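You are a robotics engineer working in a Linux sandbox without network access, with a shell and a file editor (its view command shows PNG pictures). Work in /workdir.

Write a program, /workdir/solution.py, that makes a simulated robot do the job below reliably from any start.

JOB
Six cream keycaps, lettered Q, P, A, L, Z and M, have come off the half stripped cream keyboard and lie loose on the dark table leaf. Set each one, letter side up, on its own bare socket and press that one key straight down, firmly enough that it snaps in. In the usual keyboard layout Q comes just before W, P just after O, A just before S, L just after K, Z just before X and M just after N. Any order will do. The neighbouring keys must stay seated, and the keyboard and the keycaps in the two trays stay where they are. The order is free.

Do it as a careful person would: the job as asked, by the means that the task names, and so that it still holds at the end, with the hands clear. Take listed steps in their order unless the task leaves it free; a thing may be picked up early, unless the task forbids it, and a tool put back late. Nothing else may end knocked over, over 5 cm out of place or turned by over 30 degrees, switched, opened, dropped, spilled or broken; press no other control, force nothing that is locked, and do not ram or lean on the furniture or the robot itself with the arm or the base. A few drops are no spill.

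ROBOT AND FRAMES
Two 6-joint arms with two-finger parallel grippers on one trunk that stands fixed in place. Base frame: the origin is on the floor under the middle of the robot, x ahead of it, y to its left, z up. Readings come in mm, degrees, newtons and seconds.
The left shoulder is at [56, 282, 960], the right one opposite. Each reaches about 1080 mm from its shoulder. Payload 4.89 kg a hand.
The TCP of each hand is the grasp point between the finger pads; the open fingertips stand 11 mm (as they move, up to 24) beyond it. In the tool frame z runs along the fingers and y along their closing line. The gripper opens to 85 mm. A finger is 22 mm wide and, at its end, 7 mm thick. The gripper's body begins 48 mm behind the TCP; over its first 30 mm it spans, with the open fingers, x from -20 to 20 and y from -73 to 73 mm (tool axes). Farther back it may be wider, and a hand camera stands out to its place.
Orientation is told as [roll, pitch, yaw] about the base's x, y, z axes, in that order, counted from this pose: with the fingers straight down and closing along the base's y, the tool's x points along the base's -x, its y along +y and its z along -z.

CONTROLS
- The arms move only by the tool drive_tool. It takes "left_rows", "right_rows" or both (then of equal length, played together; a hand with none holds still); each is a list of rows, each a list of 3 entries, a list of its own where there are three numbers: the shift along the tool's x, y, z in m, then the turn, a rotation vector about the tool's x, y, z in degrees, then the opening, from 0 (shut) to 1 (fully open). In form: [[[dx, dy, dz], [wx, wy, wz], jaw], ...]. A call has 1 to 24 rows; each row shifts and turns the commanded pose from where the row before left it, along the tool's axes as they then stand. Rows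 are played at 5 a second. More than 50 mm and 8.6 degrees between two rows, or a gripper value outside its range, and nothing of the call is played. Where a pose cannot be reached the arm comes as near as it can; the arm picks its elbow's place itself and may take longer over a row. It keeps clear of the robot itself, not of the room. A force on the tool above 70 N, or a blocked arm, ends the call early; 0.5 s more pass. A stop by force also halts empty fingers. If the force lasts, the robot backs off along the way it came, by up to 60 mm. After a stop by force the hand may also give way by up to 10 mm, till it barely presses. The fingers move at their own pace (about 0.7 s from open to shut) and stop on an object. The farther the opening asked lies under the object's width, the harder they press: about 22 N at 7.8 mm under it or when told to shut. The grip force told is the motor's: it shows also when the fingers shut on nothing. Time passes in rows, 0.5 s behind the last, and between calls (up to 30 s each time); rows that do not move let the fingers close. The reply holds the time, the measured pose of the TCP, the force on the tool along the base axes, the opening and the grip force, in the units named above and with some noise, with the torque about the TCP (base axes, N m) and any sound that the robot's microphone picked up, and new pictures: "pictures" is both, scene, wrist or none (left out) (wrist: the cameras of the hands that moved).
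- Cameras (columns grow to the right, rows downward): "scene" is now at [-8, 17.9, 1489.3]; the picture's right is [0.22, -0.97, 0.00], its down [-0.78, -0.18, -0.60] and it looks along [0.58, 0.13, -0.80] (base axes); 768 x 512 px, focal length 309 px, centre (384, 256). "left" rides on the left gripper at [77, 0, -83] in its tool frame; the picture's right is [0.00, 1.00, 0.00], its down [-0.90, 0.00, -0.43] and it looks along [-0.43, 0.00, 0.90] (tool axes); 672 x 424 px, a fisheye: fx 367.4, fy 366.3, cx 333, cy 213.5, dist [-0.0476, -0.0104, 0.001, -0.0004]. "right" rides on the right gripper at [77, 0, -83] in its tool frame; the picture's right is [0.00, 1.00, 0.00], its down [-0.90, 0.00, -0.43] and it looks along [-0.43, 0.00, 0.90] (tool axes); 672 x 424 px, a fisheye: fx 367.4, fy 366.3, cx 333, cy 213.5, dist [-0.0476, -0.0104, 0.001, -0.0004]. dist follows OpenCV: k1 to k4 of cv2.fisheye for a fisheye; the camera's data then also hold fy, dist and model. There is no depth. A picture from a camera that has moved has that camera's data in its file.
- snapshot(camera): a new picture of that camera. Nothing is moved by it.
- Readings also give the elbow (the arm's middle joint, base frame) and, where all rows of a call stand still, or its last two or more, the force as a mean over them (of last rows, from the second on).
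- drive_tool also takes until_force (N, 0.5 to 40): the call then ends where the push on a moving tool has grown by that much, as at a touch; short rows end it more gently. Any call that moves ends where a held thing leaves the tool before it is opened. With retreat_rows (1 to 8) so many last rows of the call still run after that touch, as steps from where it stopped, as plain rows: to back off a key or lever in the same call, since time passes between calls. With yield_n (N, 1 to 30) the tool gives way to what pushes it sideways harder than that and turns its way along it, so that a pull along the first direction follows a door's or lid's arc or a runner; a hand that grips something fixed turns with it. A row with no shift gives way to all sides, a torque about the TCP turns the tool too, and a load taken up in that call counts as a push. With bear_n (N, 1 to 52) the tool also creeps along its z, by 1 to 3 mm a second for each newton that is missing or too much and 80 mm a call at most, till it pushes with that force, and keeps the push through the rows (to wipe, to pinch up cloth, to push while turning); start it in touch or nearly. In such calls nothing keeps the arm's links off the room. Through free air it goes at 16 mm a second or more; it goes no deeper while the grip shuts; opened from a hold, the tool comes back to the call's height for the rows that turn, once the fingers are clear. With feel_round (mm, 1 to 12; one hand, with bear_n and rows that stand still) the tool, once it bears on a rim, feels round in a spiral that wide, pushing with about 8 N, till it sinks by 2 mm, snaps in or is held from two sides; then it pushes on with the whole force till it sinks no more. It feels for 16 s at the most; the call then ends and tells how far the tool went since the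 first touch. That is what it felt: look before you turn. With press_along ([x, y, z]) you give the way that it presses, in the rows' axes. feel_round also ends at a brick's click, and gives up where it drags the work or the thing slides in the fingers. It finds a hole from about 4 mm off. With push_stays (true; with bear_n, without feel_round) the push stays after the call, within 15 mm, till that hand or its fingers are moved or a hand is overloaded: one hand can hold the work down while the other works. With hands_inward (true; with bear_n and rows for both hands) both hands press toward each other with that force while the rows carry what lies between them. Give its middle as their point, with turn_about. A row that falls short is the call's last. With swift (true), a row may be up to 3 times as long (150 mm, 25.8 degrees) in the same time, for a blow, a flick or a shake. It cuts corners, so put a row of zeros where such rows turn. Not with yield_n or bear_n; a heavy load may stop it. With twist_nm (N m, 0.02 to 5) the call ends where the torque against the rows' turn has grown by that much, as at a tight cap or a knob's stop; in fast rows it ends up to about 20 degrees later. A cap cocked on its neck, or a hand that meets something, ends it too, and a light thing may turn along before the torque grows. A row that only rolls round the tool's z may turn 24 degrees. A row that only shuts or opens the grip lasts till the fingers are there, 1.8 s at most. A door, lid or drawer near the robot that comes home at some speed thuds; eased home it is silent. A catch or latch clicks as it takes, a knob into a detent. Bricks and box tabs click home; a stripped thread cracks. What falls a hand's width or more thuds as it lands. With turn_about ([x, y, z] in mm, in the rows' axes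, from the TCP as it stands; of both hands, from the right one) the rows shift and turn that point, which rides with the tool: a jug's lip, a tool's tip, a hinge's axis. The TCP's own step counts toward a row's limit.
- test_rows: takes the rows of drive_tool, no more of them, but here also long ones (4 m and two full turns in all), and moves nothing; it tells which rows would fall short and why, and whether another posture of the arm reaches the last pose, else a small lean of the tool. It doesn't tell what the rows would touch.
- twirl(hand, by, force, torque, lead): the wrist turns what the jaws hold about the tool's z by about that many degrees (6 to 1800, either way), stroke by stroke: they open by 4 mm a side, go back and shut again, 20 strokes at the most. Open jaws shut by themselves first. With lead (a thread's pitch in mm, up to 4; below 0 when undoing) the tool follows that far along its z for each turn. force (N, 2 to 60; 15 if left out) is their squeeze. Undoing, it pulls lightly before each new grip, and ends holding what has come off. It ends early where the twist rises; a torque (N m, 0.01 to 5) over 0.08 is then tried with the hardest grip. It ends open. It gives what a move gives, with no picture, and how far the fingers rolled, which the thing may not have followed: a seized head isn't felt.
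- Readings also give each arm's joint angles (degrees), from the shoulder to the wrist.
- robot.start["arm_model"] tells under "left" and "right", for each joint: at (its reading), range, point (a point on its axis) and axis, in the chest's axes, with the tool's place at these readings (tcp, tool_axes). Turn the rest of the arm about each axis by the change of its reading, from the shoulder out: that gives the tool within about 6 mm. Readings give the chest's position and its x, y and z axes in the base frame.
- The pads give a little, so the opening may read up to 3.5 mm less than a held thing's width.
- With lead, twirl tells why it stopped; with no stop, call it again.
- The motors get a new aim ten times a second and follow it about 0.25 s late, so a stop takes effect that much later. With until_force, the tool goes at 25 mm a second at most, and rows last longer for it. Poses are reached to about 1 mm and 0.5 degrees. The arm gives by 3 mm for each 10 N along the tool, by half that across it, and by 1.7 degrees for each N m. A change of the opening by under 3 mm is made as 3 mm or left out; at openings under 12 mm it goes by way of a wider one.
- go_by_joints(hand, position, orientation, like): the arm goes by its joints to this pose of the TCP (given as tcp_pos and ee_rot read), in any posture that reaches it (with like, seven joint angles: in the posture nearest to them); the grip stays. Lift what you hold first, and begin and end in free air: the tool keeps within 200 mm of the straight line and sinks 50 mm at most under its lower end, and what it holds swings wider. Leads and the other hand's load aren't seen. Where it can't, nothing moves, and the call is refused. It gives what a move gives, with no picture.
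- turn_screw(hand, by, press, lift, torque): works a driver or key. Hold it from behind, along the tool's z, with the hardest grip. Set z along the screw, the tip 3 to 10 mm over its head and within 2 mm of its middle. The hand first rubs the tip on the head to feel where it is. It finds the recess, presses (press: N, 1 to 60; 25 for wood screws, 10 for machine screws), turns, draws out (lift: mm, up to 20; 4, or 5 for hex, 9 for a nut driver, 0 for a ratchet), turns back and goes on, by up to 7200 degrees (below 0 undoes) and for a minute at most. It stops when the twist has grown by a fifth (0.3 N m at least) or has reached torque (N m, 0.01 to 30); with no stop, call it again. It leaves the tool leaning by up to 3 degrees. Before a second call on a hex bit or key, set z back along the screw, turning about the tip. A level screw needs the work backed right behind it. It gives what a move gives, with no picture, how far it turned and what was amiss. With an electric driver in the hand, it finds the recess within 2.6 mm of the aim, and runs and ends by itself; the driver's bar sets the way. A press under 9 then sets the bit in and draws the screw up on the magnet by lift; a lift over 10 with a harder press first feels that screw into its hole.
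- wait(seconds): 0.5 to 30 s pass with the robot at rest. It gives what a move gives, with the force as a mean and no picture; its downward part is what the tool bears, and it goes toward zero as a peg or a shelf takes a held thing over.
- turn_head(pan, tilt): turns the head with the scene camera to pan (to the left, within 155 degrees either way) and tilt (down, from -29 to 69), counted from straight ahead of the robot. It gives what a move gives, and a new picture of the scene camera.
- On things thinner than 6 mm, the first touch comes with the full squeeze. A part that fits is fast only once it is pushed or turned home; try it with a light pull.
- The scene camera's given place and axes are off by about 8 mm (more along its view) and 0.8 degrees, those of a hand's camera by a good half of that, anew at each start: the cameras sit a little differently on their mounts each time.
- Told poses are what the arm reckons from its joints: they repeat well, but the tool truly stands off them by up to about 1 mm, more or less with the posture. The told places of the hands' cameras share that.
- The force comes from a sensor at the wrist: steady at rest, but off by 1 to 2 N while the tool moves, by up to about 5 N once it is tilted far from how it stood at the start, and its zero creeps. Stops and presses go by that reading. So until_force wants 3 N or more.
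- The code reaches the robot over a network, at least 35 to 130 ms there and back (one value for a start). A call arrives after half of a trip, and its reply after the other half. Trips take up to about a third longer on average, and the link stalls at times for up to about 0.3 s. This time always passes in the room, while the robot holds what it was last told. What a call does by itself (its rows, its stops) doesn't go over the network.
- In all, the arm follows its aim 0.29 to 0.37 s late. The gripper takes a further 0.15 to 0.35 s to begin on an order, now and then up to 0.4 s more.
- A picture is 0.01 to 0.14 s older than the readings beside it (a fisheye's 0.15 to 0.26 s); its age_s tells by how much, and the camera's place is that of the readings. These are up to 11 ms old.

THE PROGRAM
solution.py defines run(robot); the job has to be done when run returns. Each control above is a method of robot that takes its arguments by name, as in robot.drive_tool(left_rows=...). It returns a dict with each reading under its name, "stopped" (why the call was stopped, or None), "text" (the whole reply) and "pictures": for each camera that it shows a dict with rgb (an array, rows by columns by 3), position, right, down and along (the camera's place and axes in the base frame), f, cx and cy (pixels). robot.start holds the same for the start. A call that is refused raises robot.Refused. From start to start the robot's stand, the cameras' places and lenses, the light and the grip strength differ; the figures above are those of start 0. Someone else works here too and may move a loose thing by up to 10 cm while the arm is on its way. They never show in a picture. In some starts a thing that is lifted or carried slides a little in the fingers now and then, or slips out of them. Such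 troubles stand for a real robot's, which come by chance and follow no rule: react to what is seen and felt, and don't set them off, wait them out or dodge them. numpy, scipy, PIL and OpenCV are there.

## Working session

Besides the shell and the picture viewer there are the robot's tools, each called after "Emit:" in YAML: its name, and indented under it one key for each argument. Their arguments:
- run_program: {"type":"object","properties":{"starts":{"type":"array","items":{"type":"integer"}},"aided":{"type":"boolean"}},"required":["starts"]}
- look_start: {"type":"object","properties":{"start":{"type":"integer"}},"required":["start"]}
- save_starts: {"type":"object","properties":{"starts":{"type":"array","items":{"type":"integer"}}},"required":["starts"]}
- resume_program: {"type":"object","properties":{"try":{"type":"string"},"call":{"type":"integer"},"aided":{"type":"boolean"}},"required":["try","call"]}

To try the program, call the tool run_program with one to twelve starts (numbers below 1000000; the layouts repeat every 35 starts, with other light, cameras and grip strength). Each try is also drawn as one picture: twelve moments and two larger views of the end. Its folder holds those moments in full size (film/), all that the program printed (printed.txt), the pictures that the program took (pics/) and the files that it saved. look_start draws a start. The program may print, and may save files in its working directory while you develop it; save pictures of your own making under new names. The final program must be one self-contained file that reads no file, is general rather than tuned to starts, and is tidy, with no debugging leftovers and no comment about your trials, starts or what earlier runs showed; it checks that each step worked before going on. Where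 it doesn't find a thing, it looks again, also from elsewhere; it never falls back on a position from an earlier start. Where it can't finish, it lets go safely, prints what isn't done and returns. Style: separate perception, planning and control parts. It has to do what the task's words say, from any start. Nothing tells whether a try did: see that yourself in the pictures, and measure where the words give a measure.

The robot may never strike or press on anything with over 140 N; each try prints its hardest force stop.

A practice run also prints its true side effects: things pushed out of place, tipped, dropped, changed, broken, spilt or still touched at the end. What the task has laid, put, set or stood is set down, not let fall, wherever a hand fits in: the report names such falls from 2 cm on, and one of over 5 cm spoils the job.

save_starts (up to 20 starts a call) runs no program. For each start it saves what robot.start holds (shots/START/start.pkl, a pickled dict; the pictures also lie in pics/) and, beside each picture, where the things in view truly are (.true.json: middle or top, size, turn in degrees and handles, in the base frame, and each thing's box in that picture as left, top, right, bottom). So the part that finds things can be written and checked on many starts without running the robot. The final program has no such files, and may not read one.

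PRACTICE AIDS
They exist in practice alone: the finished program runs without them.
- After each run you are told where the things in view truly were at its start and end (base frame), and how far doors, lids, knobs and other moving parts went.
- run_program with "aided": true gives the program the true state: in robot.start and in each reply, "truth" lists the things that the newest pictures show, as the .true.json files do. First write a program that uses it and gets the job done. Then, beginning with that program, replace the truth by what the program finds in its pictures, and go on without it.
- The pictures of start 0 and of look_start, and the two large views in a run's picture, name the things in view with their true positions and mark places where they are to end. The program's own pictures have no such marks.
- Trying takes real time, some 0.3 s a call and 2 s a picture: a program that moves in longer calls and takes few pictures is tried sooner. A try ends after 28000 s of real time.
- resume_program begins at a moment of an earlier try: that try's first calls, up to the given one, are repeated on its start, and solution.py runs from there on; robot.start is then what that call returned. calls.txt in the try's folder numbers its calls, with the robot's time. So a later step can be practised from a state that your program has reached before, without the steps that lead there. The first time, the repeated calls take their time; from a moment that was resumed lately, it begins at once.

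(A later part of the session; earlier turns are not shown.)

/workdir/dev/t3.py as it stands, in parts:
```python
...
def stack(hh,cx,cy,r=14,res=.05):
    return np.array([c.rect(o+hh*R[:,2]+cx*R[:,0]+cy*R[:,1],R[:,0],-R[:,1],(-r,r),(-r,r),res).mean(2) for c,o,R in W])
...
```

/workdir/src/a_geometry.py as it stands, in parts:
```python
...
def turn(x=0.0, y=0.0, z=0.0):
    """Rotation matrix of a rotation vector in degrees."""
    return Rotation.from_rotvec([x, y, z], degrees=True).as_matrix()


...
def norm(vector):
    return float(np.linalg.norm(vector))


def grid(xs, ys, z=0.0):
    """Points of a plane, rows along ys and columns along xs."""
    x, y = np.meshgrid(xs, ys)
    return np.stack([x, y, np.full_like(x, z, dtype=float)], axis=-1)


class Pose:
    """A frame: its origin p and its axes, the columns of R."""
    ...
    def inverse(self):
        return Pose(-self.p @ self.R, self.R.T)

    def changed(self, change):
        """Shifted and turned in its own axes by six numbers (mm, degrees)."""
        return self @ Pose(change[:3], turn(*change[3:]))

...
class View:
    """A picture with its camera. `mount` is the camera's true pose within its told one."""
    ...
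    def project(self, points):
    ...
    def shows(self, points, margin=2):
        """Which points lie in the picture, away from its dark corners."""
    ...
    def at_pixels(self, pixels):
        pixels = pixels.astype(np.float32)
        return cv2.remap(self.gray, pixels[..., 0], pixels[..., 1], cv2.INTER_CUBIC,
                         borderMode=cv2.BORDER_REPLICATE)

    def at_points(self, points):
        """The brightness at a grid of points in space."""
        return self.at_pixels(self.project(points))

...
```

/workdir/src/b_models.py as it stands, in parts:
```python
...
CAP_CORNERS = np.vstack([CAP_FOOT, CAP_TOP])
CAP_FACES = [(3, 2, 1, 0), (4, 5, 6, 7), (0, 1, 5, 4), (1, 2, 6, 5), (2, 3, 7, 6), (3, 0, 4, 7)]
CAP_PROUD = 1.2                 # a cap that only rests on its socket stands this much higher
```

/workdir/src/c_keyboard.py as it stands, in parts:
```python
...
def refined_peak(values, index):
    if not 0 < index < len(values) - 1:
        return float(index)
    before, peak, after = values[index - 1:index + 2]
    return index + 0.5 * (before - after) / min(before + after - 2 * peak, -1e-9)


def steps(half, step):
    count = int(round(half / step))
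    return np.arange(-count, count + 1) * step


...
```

View /workdir/dev/m.png

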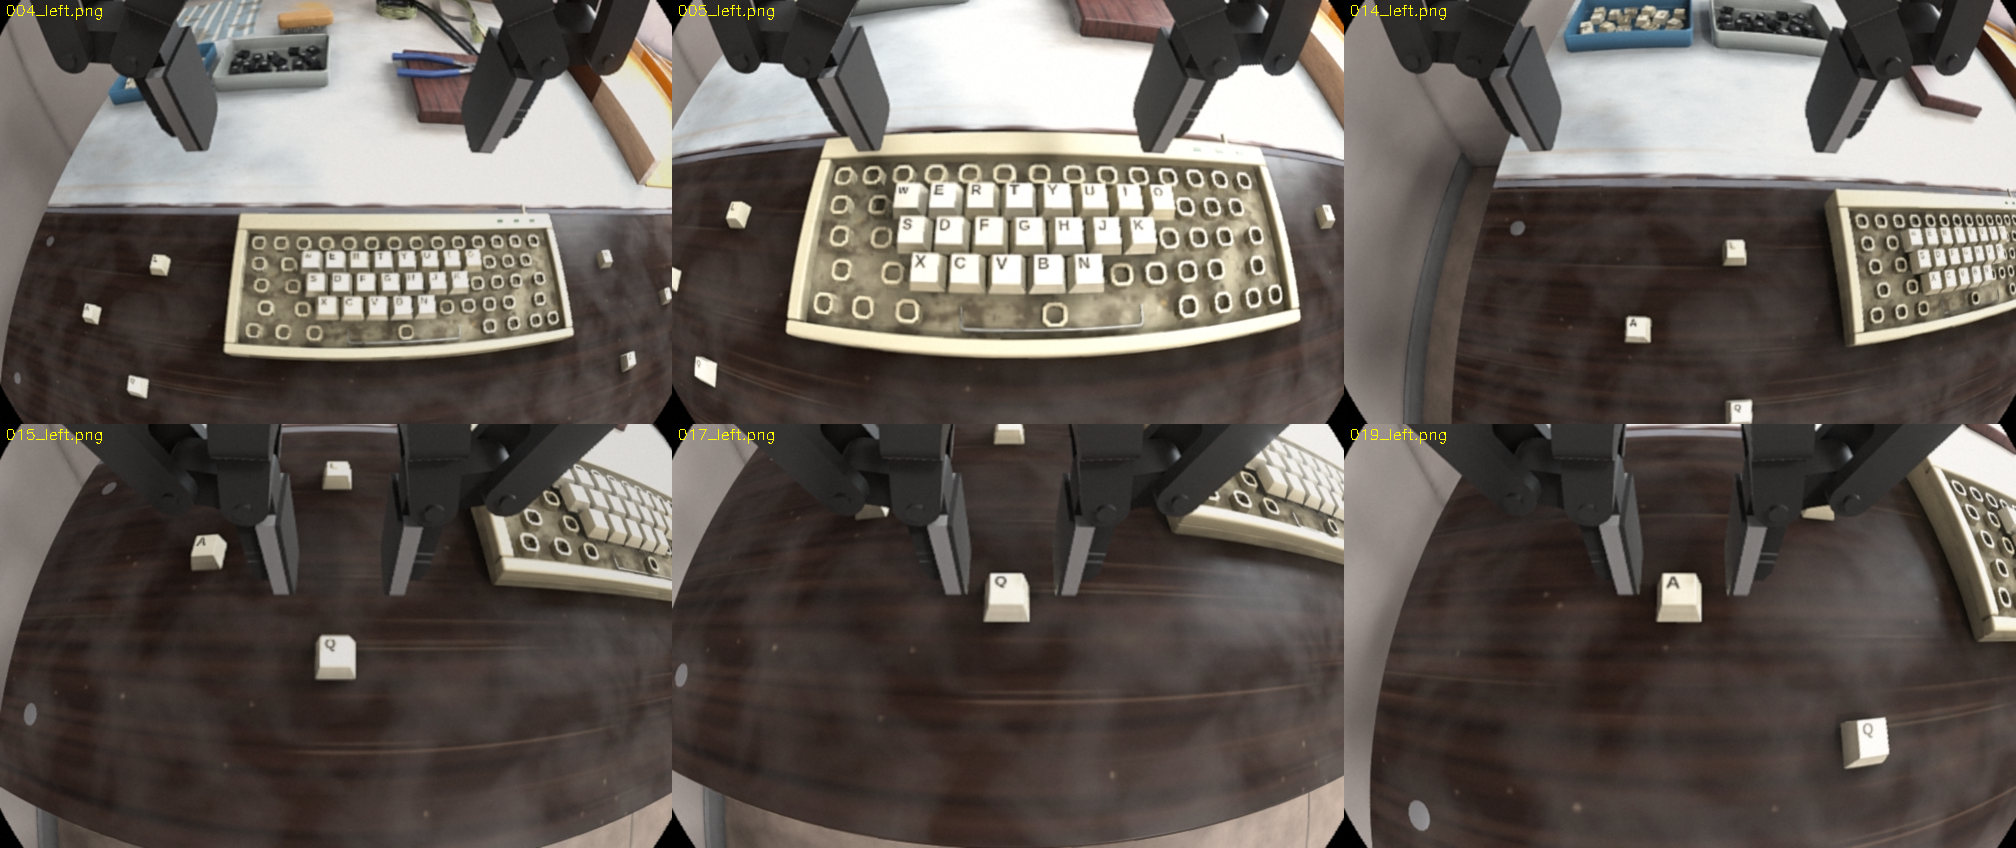

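View /workdir/dev/m2.png

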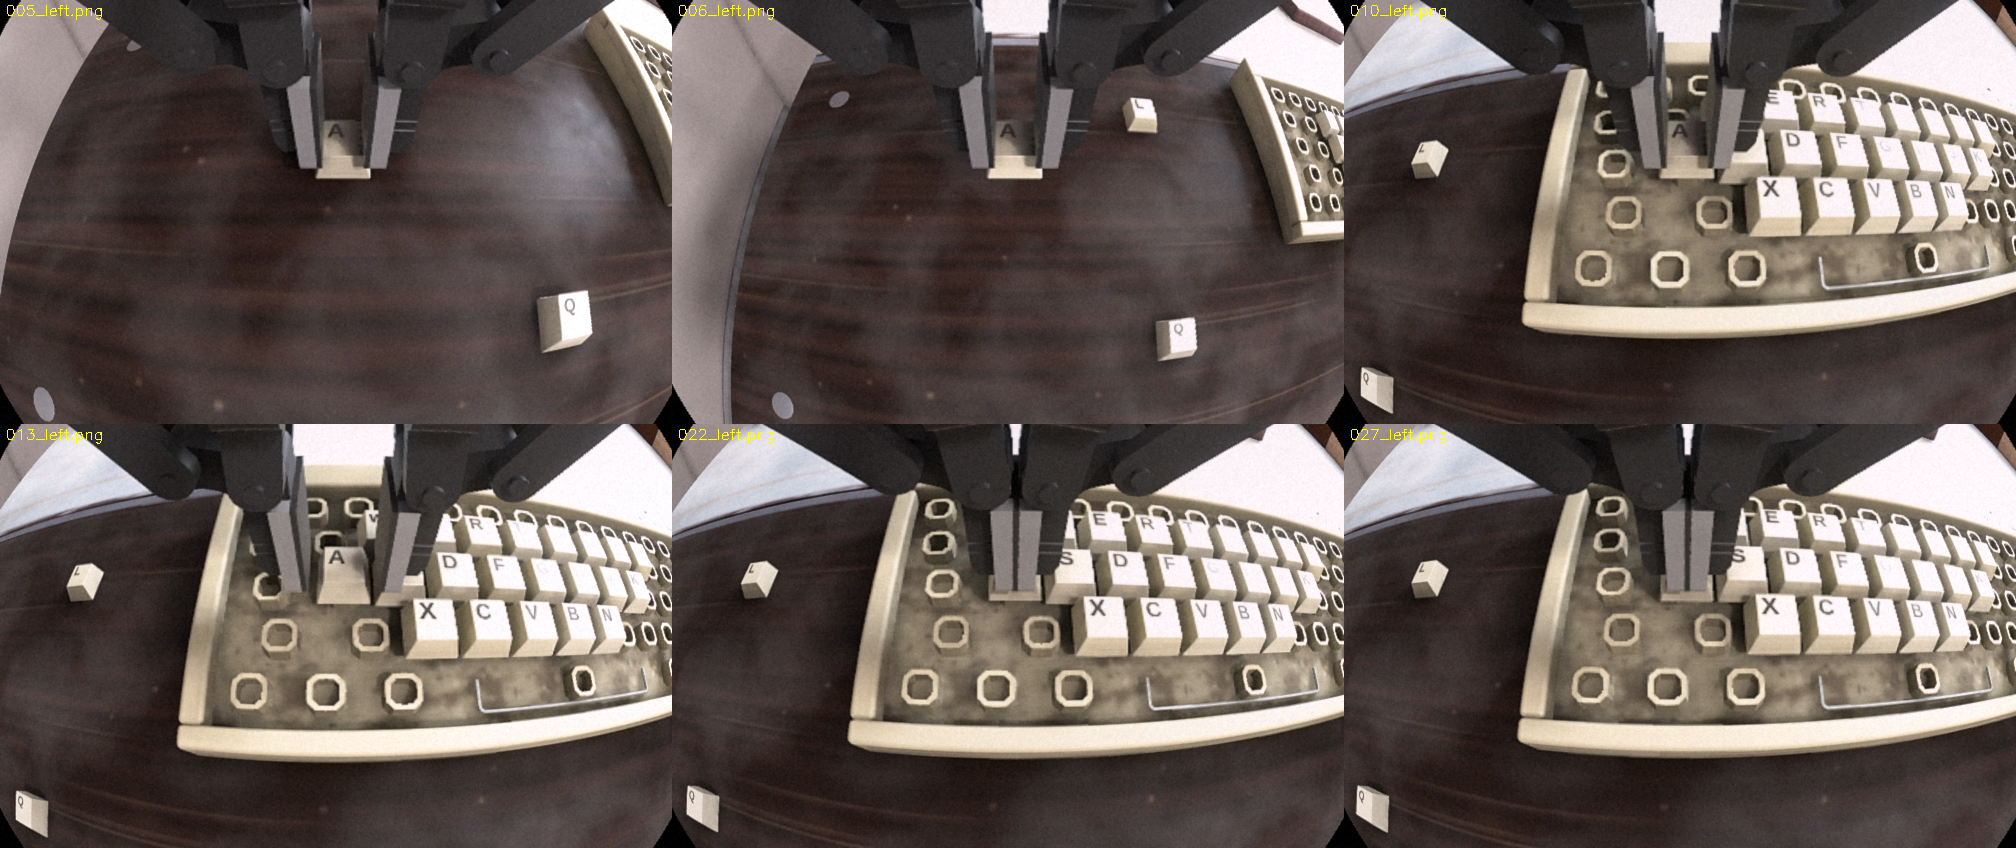

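```bash
cd /workdir && cat > dev/base.py <<'EOF'
import pickle,time,sys,glob,os
for f in sorted(glob.glob('/workdir/src/*.py')): exec(open(f).read())
np.set_printoptions(suppress=True,precision=2,linewidth=170)
CAL=pickle.load(open('/workdir/dev/cal.pkl','rb'))
def closeups():
    for s in (1,2,3,5,9,10):
        l=pickle.load(open(f'/workdir/runs/008_start{s}/log.pkl','rb'))
        pics=[(h,r) for t,h,r in l if r.get('pictures')]
        ky=(50,-50,0)[s%3]
        for i0,h,caps in ((1,'left',[('Q',730,230),('A',790,300),('L',850,230)]),(15,'right',[('Z',730,-230),('P',790,-330),('M',850,-230)])):
            mp,mR,kp,kR=CAL[s,h]
            for j,(L,x,y) in enumerate(caps):
                for k in (0,1):
                    r=pics[i0+8+2*j+k][1]
                    yield s,h,L,k,View(r['pictures'][h],Pose(mp,mR)),Pose((x,y+ky,kp[2]-21.6),turn(z=-90)),Pose(kp,kR),r
EOF
cat > src/d_caps.py <<'EOF'
# ---------------------------------------------------------------------------------------------
# Perception: the keycaps
# ---------------------------------------------------------------------------------------------

def visible_edges(view, pose):
    """The cap's edges that the camera sees, as pairs of corner numbers."""
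    camera = pose.inverse()(view.camera.p)
    edges = set()
    for face, normal in zip(CAP_FACES, CAP_NORMALS):
        sight = camera - CAP_CORNERS[face[0]]
        if normal @ sight > 0.08 * norm(sight):
            edges |= {tuple(sorted(pair)) for pair in zip(face, face[1:] + face[:1])}
    return sorted(edges)


def find_edges(view, pose, reach, in_sight):
    """For pieces of the cap's edges: (point on the cap, pixel found, normal, contrast)."""
    offsets = steps(reach + 1, 0.25)
    found = []
    for first, second in visible_edges(view, pose):
        for begin in (0.12, 0.52):
            shares = np.linspace(begin, begin + 0.36, 9)[:, None]
            points = CAP_CORNERS[first] * (1 - shares) + CAP_CORNERS[second] * shares
            pixels = view.project(pose(points))
            run = pixels[-1] - pixels[0]
            if norm(run) < 2.5 or not in_sight(pose(points)).all():
                continue
            normal = np.array([-run[1], run[0]]) / norm(run)
            profile = view.at_pixels(pixels[:, None] + offsets[:, None] * normal).mean(axis=0)
            slope = np.abs(profile[6:] - profile[:-6])
            index = np.argmax(slope * np.exp(-0.5 * (offsets[3:-3] / reach) ** 2))
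            index = max(index - 1, 0) + np.argmax(slope[max(index - 1, 0):index + 2])
            if 0 < index < len(slope) - 1:
                offset = offsets[3] + 0.25 * refined_peak(slope, index)
                found.append((points[4], pixels[4] + offset * normal, normal, slope[index]))
    return found
EOF
python - <<'EOF'
s=open('/workdir/src/b_models.py').read()
s=s.replace("CAP_PROUD = 1.2 ","""CAP_NORMALS = [np.cross(b - a, c - b) / norm(np.cross(b - a, c - b))
               for a, b, c, _ in CAP_CORNERS[np.array(CAP_FACES)]]
CAP_PROUD = 1.2 """)
open('/workdir/src/b_models.py','w').write(s)
EOF
cat > dev/t7.py <<'EOF'
exec(open('dev/base.py').read())
acc={};res=[]
for s,h,L,k,v,g,kb,r in closeups():
    pose=g
    for reach in (5,3,2):
        E=find_edges(v,pose,reach,lambda p:v.shows(p))
        P,px,n,c=(np.array(a) for a in zip(*E))
        w=np.minimum(c/25,1)
        def err(ch): return w*np.sum((v.project(pose.changed([ch[0],ch[1],ch[3],0,0,ch[2]])(P))-px)*n,axis=1)
        f=least_squares(lambda ch:np.append(err(ch),3*ch[3]),np.zeros(4),loss='soft_l1',f_scale=.5);ch=f.x
        pose=pose.changed([ch[0],ch[1],ch[3],0,0,ch[2]])
    if k==1: print(s,L,pose.p-g.p,round(pose.heading+90,1),len(E),np.std(f.fun).round(2),end=' | ' if L not in 'LM' else '\n')
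    im=v.at_points(pose(grid(steps(8,.1),steps(9,.1)[::-1],10)))
    acc.setdefault(L,[]).append(im/np.median(im))
    if s in (1,9) and k==1:
        c=v.project(pose([0,0,5])).astype(int);crop=cv2.resize(v.gray[c[1]-40:c[1]+40,c[0]-40:c[0]+40],None,fx=4,fy=4,interpolation=cv2.INTER_CUBIC)
        crop=cv2.cvtColor(np.clip(crop,0,255).astype(np.uint8),cv2.COLOR_GRAY2BGR)
        for q in v.project(pose(CAP_CORNERS)): cv2.circle(crop,tuple(((q-c+40+.5)*4-.5).round().astype(int)),2,(0,0,255),-1)
        res.append(crop[::-1,::-1])
M={L:np.mean(a,axis=0) for L,a in acc.items()}
pickle.dump(M,open('dev/letters.pkl','wb'))
ims=[]
for L in M:
    im=cv2.cvtColor(cv2.resize(np.clip(M[L]*220,0,255).astype(np.uint8),(322,362)),cv2.COLOR_GRAY2BGR)
    for x in range(-8,9,2): im[::4,int((x+8)*20+1)]=(255,0,0)
    for y in range(-8,9,2): im[int((9-y)*20+1),::4]=(255,0,0)
    ims.append(im[:,:320])
cv2.imwrite('dev/m.png',np.vstack([np.hstack(ims),np.hstack(res[:6]),np.hstack(res[6:])]))
EOF
python dev/t7.py
```

```text
1 Q [ 1.15  1.17 -0.12] -0.5 22 0.81 | 1 A [ 1.09  1.23 -0.08] 0.0 21 0.93 | 1 L [ 0.9   1.32 -0.09] -0.1 20 36005209.19
1 Z [-0.57 -0.75 -0.  ] 0.3 21 0.81 | 1 P [-0.75 -0.61 -0.02] 0.5 20 0.7 | 1 M [-0.75 -0.74 -0.14] 0.2 20 1.65
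2 Q [-0.03 -0.34 -0.15] -0.5 22 0.79 | 2 A [-0.47 -0.56 -0.1 ] -0.7 22 0.68 | 2 L [-0.27 -0.47 -0.18] -1.1 21 0.76
2 Z [-1.16  0.44 -0.07] 0.7 21 226697000.38 | 2 P [-0.72  0.56 -0.09] 0.3 21 0.86 | 2 M [-0.81  0.39 -0.15] 0.5 21 0.85
3 Q [ 0.31 -0.18 -0.05] 0.8 21 12.37 | 3 A [ 0.17 -0.45 -0.02] -0.3 20 0.58 | 3 L [ 0.36 -0.26 -0.07] 0.5 20 0.91
3 Z [ 0.28 -0.67 -0.14] -0.3 22 145733577.05 | 3 P [ 0.47 -0.62 -0.16] 0.0 22 0.57 | 3 M [ 0.28 -0.66 -0.19] 0.4 20 0.54
5 Q [ 0.32 -0.18 -0.02] -0.2 20 96946428.49 | 5 A [-0.06 -0.13 -0.04] -0.0 20 229255548.1 | 5 L [ 0.12 -0.07 -0.02] -0.3 19 0.68
5 Z [ 0.19 -1.1  -0.09] 0.4 20 0.64 | 5 P [-0.42 -1.1  -0.04] -0.1 21 0.71 | 5 M [ 0.31 -1.12 -0.12] 0.2 20 0.66
9 Q [ 0.2  -0.93  0.04] -0.1 20 234516424.76 | 9 A [ 0.07 -0.97 -0.07] -0.0 20 194165008.15 | 9 L [-0.13 -1.05 -0.01] 0.5 22 0.73
9 Z [ 0.24 -1.15 -0.05] 0.2 21 298929868.55 | 9 P [ 0.43 -1.37 -0.06] -0.2 20 0.66 | 9 M [ 0.26 -1.3  -0.11] -0.0 21 0.65
10 Q [ 0.64  0.02 -0.04] 0.1 20 0.57 | 10 A [ 0.6  -0.03  0.01] 0.4 20 161753733.49 | 10 L [ 0.54 -0.17 -0.13] -0.2 20 0.8
10 Z [ 0.15 -1.64 -0.06] 0.1 19 0.62 | 10 P [-0.55 -1.75 -0.01] -1.0 21 1.0 | 10 M [-0.56 -1.89  0.11] -0.3 20 187464259.97
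```

View /workdir/dev/m.png

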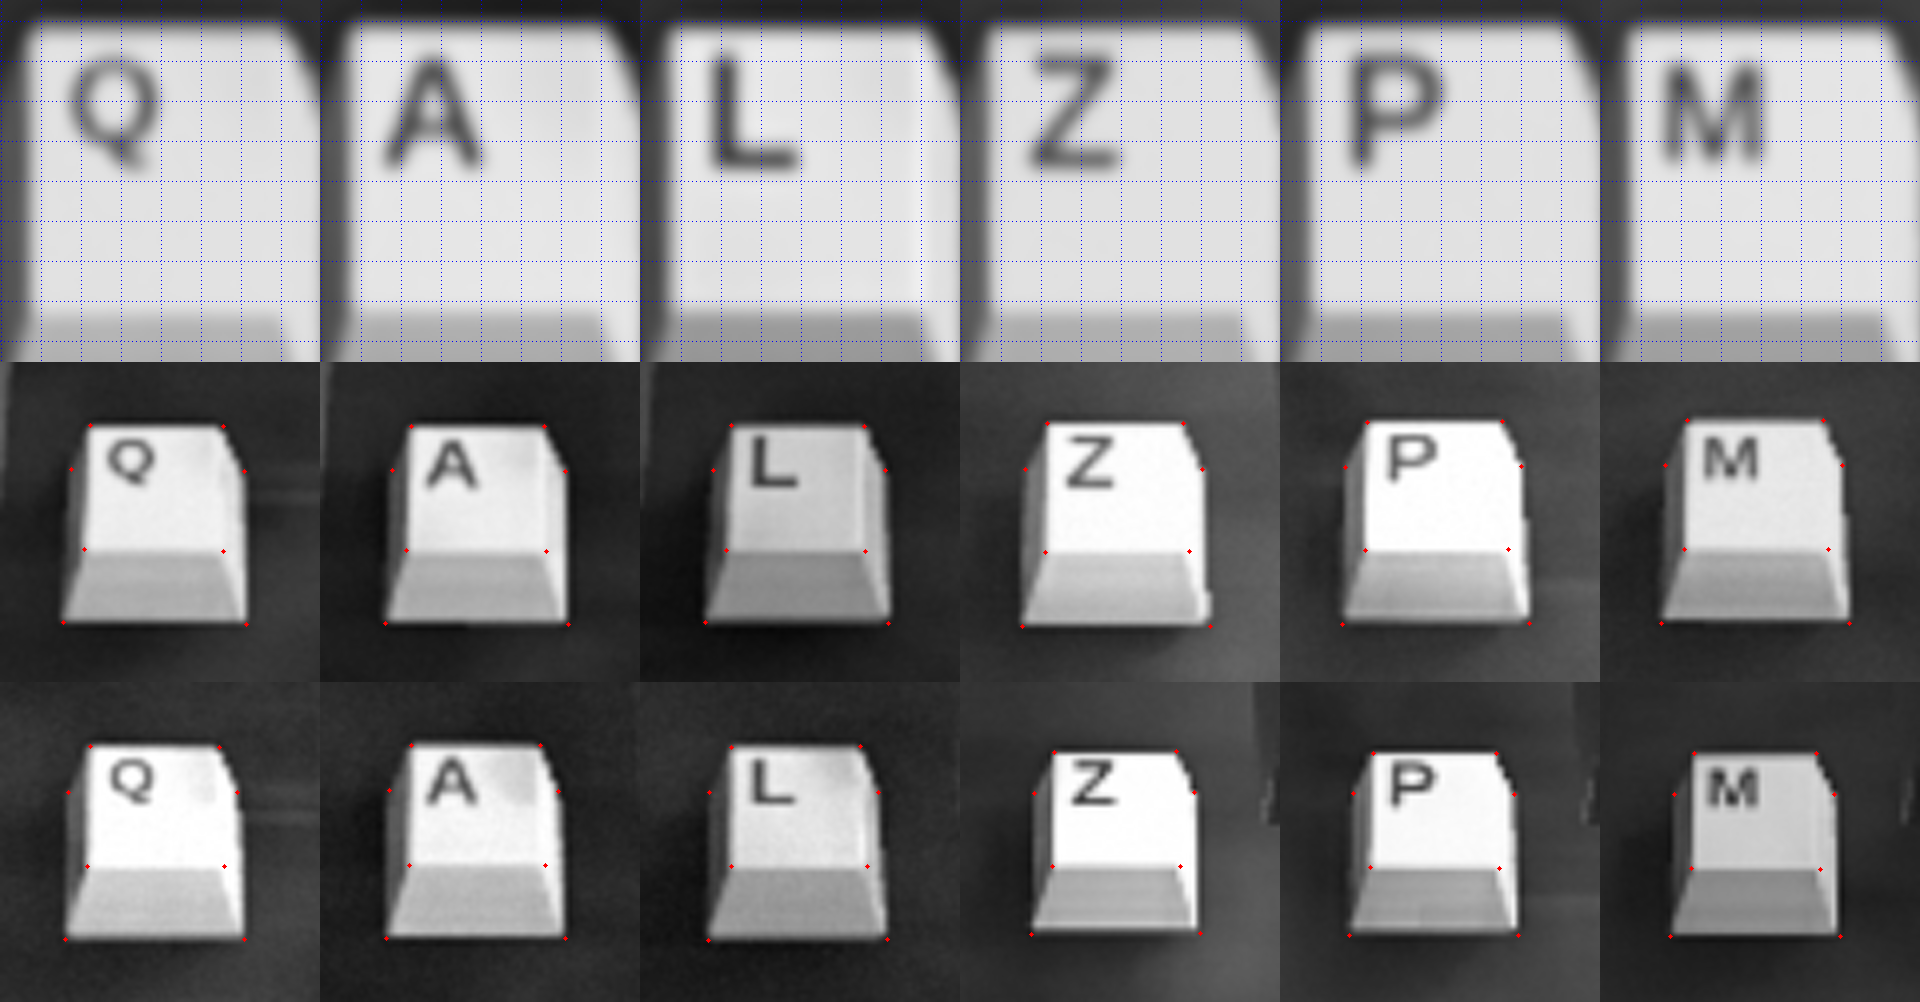

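```bash
cd /workdir && cat > dev/t8.py <<'EOF'
exec(open('dev/base.py').read())
M=pickle.load(open('dev/letters.pkl','rb'))
ring=[(-2.4+1.8*np.cos(a),3.95+1.85*np.sin(a)) for a in np.radians(np.arange(-90,271,45)+22.5)]
S={'Q':[ring,[(-2.2,2.1),(-1.8,1.05),(-1,.9)]],'A':[[(-4.45,.9),(-2.45,5.9),(-.35,.9)],[(-3.8,2.3),(-1,2.3)]],
'L':[[(-3.85,6),(-3.85,1.05),(-.5,1.05)]],'Z':[[(-4.1,5.8),(-.7,5.8),(-4.05,1.05),(-.4,1.05)]],
'P':[[(-4.05,.9),(-4.05,5.8),(-1.2,5.8),(-.3,4.45),(-1.2,3.05),(-4.05,3.05)]],'M':[[(-4.45,1.2),(-4.3,5.5),(-2.35,1.3),(-.35,5.5),(-.2,1.2)]]}
X,Y=np.meshgrid(steps(8,.1),steps(9,.1)[::-1])
sel=(X>-5.6)&(X<2)&(Y>-1)&(Y<6.9);P=np.stack([X[sel],Y[sel]],-1)
def ink(strokes,w):
    d=np.full(len(P),9.)
    for s in strokes:
        s=np.array(s)
        for a,b in zip(s,s[1:]):
            t=np.clip((P-a)@(b-a)/((b-a)@(b-a)),0,1);d=np.minimum(d,np.linalg.norm(P-a-t[:,None]*(b-a),axis=1))
    return np.exp(-.5*(d/w)**2)
for L,st in S.items():
    x0=np.concatenate([np.ravel(s) for s in st]);n=np.cumsum([0]+[2*len(s) for s in st])
    un=lambda x:[x[a:b].reshape(-1,2) for a,b in zip(n,n[1:])]
    y=M[L][sel]
    f=least_squares(lambda x:np.append(x[-1]-x[-2]*ink(un(x),x[-3])-y,.2*(x[:-3]-x0)),np.append(x0,[.5,.5,1]))
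    print(L,[s.round(1).tolist() for s in un(f.x)],f.x[-3:],np.corrcoef(ink(un(f.x),f.x[-3]),-y)[0,1].round(3))
EOF
python dev/t8.py
```

```text
Q [[[-1.8, 1.6], [-0.6, 3.4], [-0.8, 5.0], [-1.9, 5.7], [-2.9, 5.7], [-3.8, 5.0], [-4.1, 3.6], [-3.4, 2.3], [-1.5, 1.9]], [[-2.6, 2.0], [-1.9, 1.3], [-1.4, 1.1]]] [0.44 0.45 1.03] 0.985
A [[[-4.3, 1.4], [-2.4, 5.9], [-0.5, 1.4]], [[-3.7, 2.7], [-1.0, 2.7]]] [0.5  0.57 1.05] 0.983
L [[[-3.8, 5.7], [-3.8, 1.2], [-0.9, 1.1]]] [0.5  0.66 1.05] 0.993
Z [[[-3.6, 5.9], [-0.9, 5.7], [-4.0, 1.2], [-0.8, 1.1]]] [0.48 0.5  1.02] 0.987
P [[[-3.9, 1.3], [-3.9, 5.8], [-1.4, 5.8], [-0.4, 4.7], [-1.0, 3.2], [-4.0, 2.8]]] [0.49 0.54 1.03] 0.987
M [[[-4.3, 1.7], [-4.1, 5.3], [-2.4, 1.6], [-0.6, 5.3], [-0.5, 1.7]]] [0.51 0.52 1.04] 0.983
```

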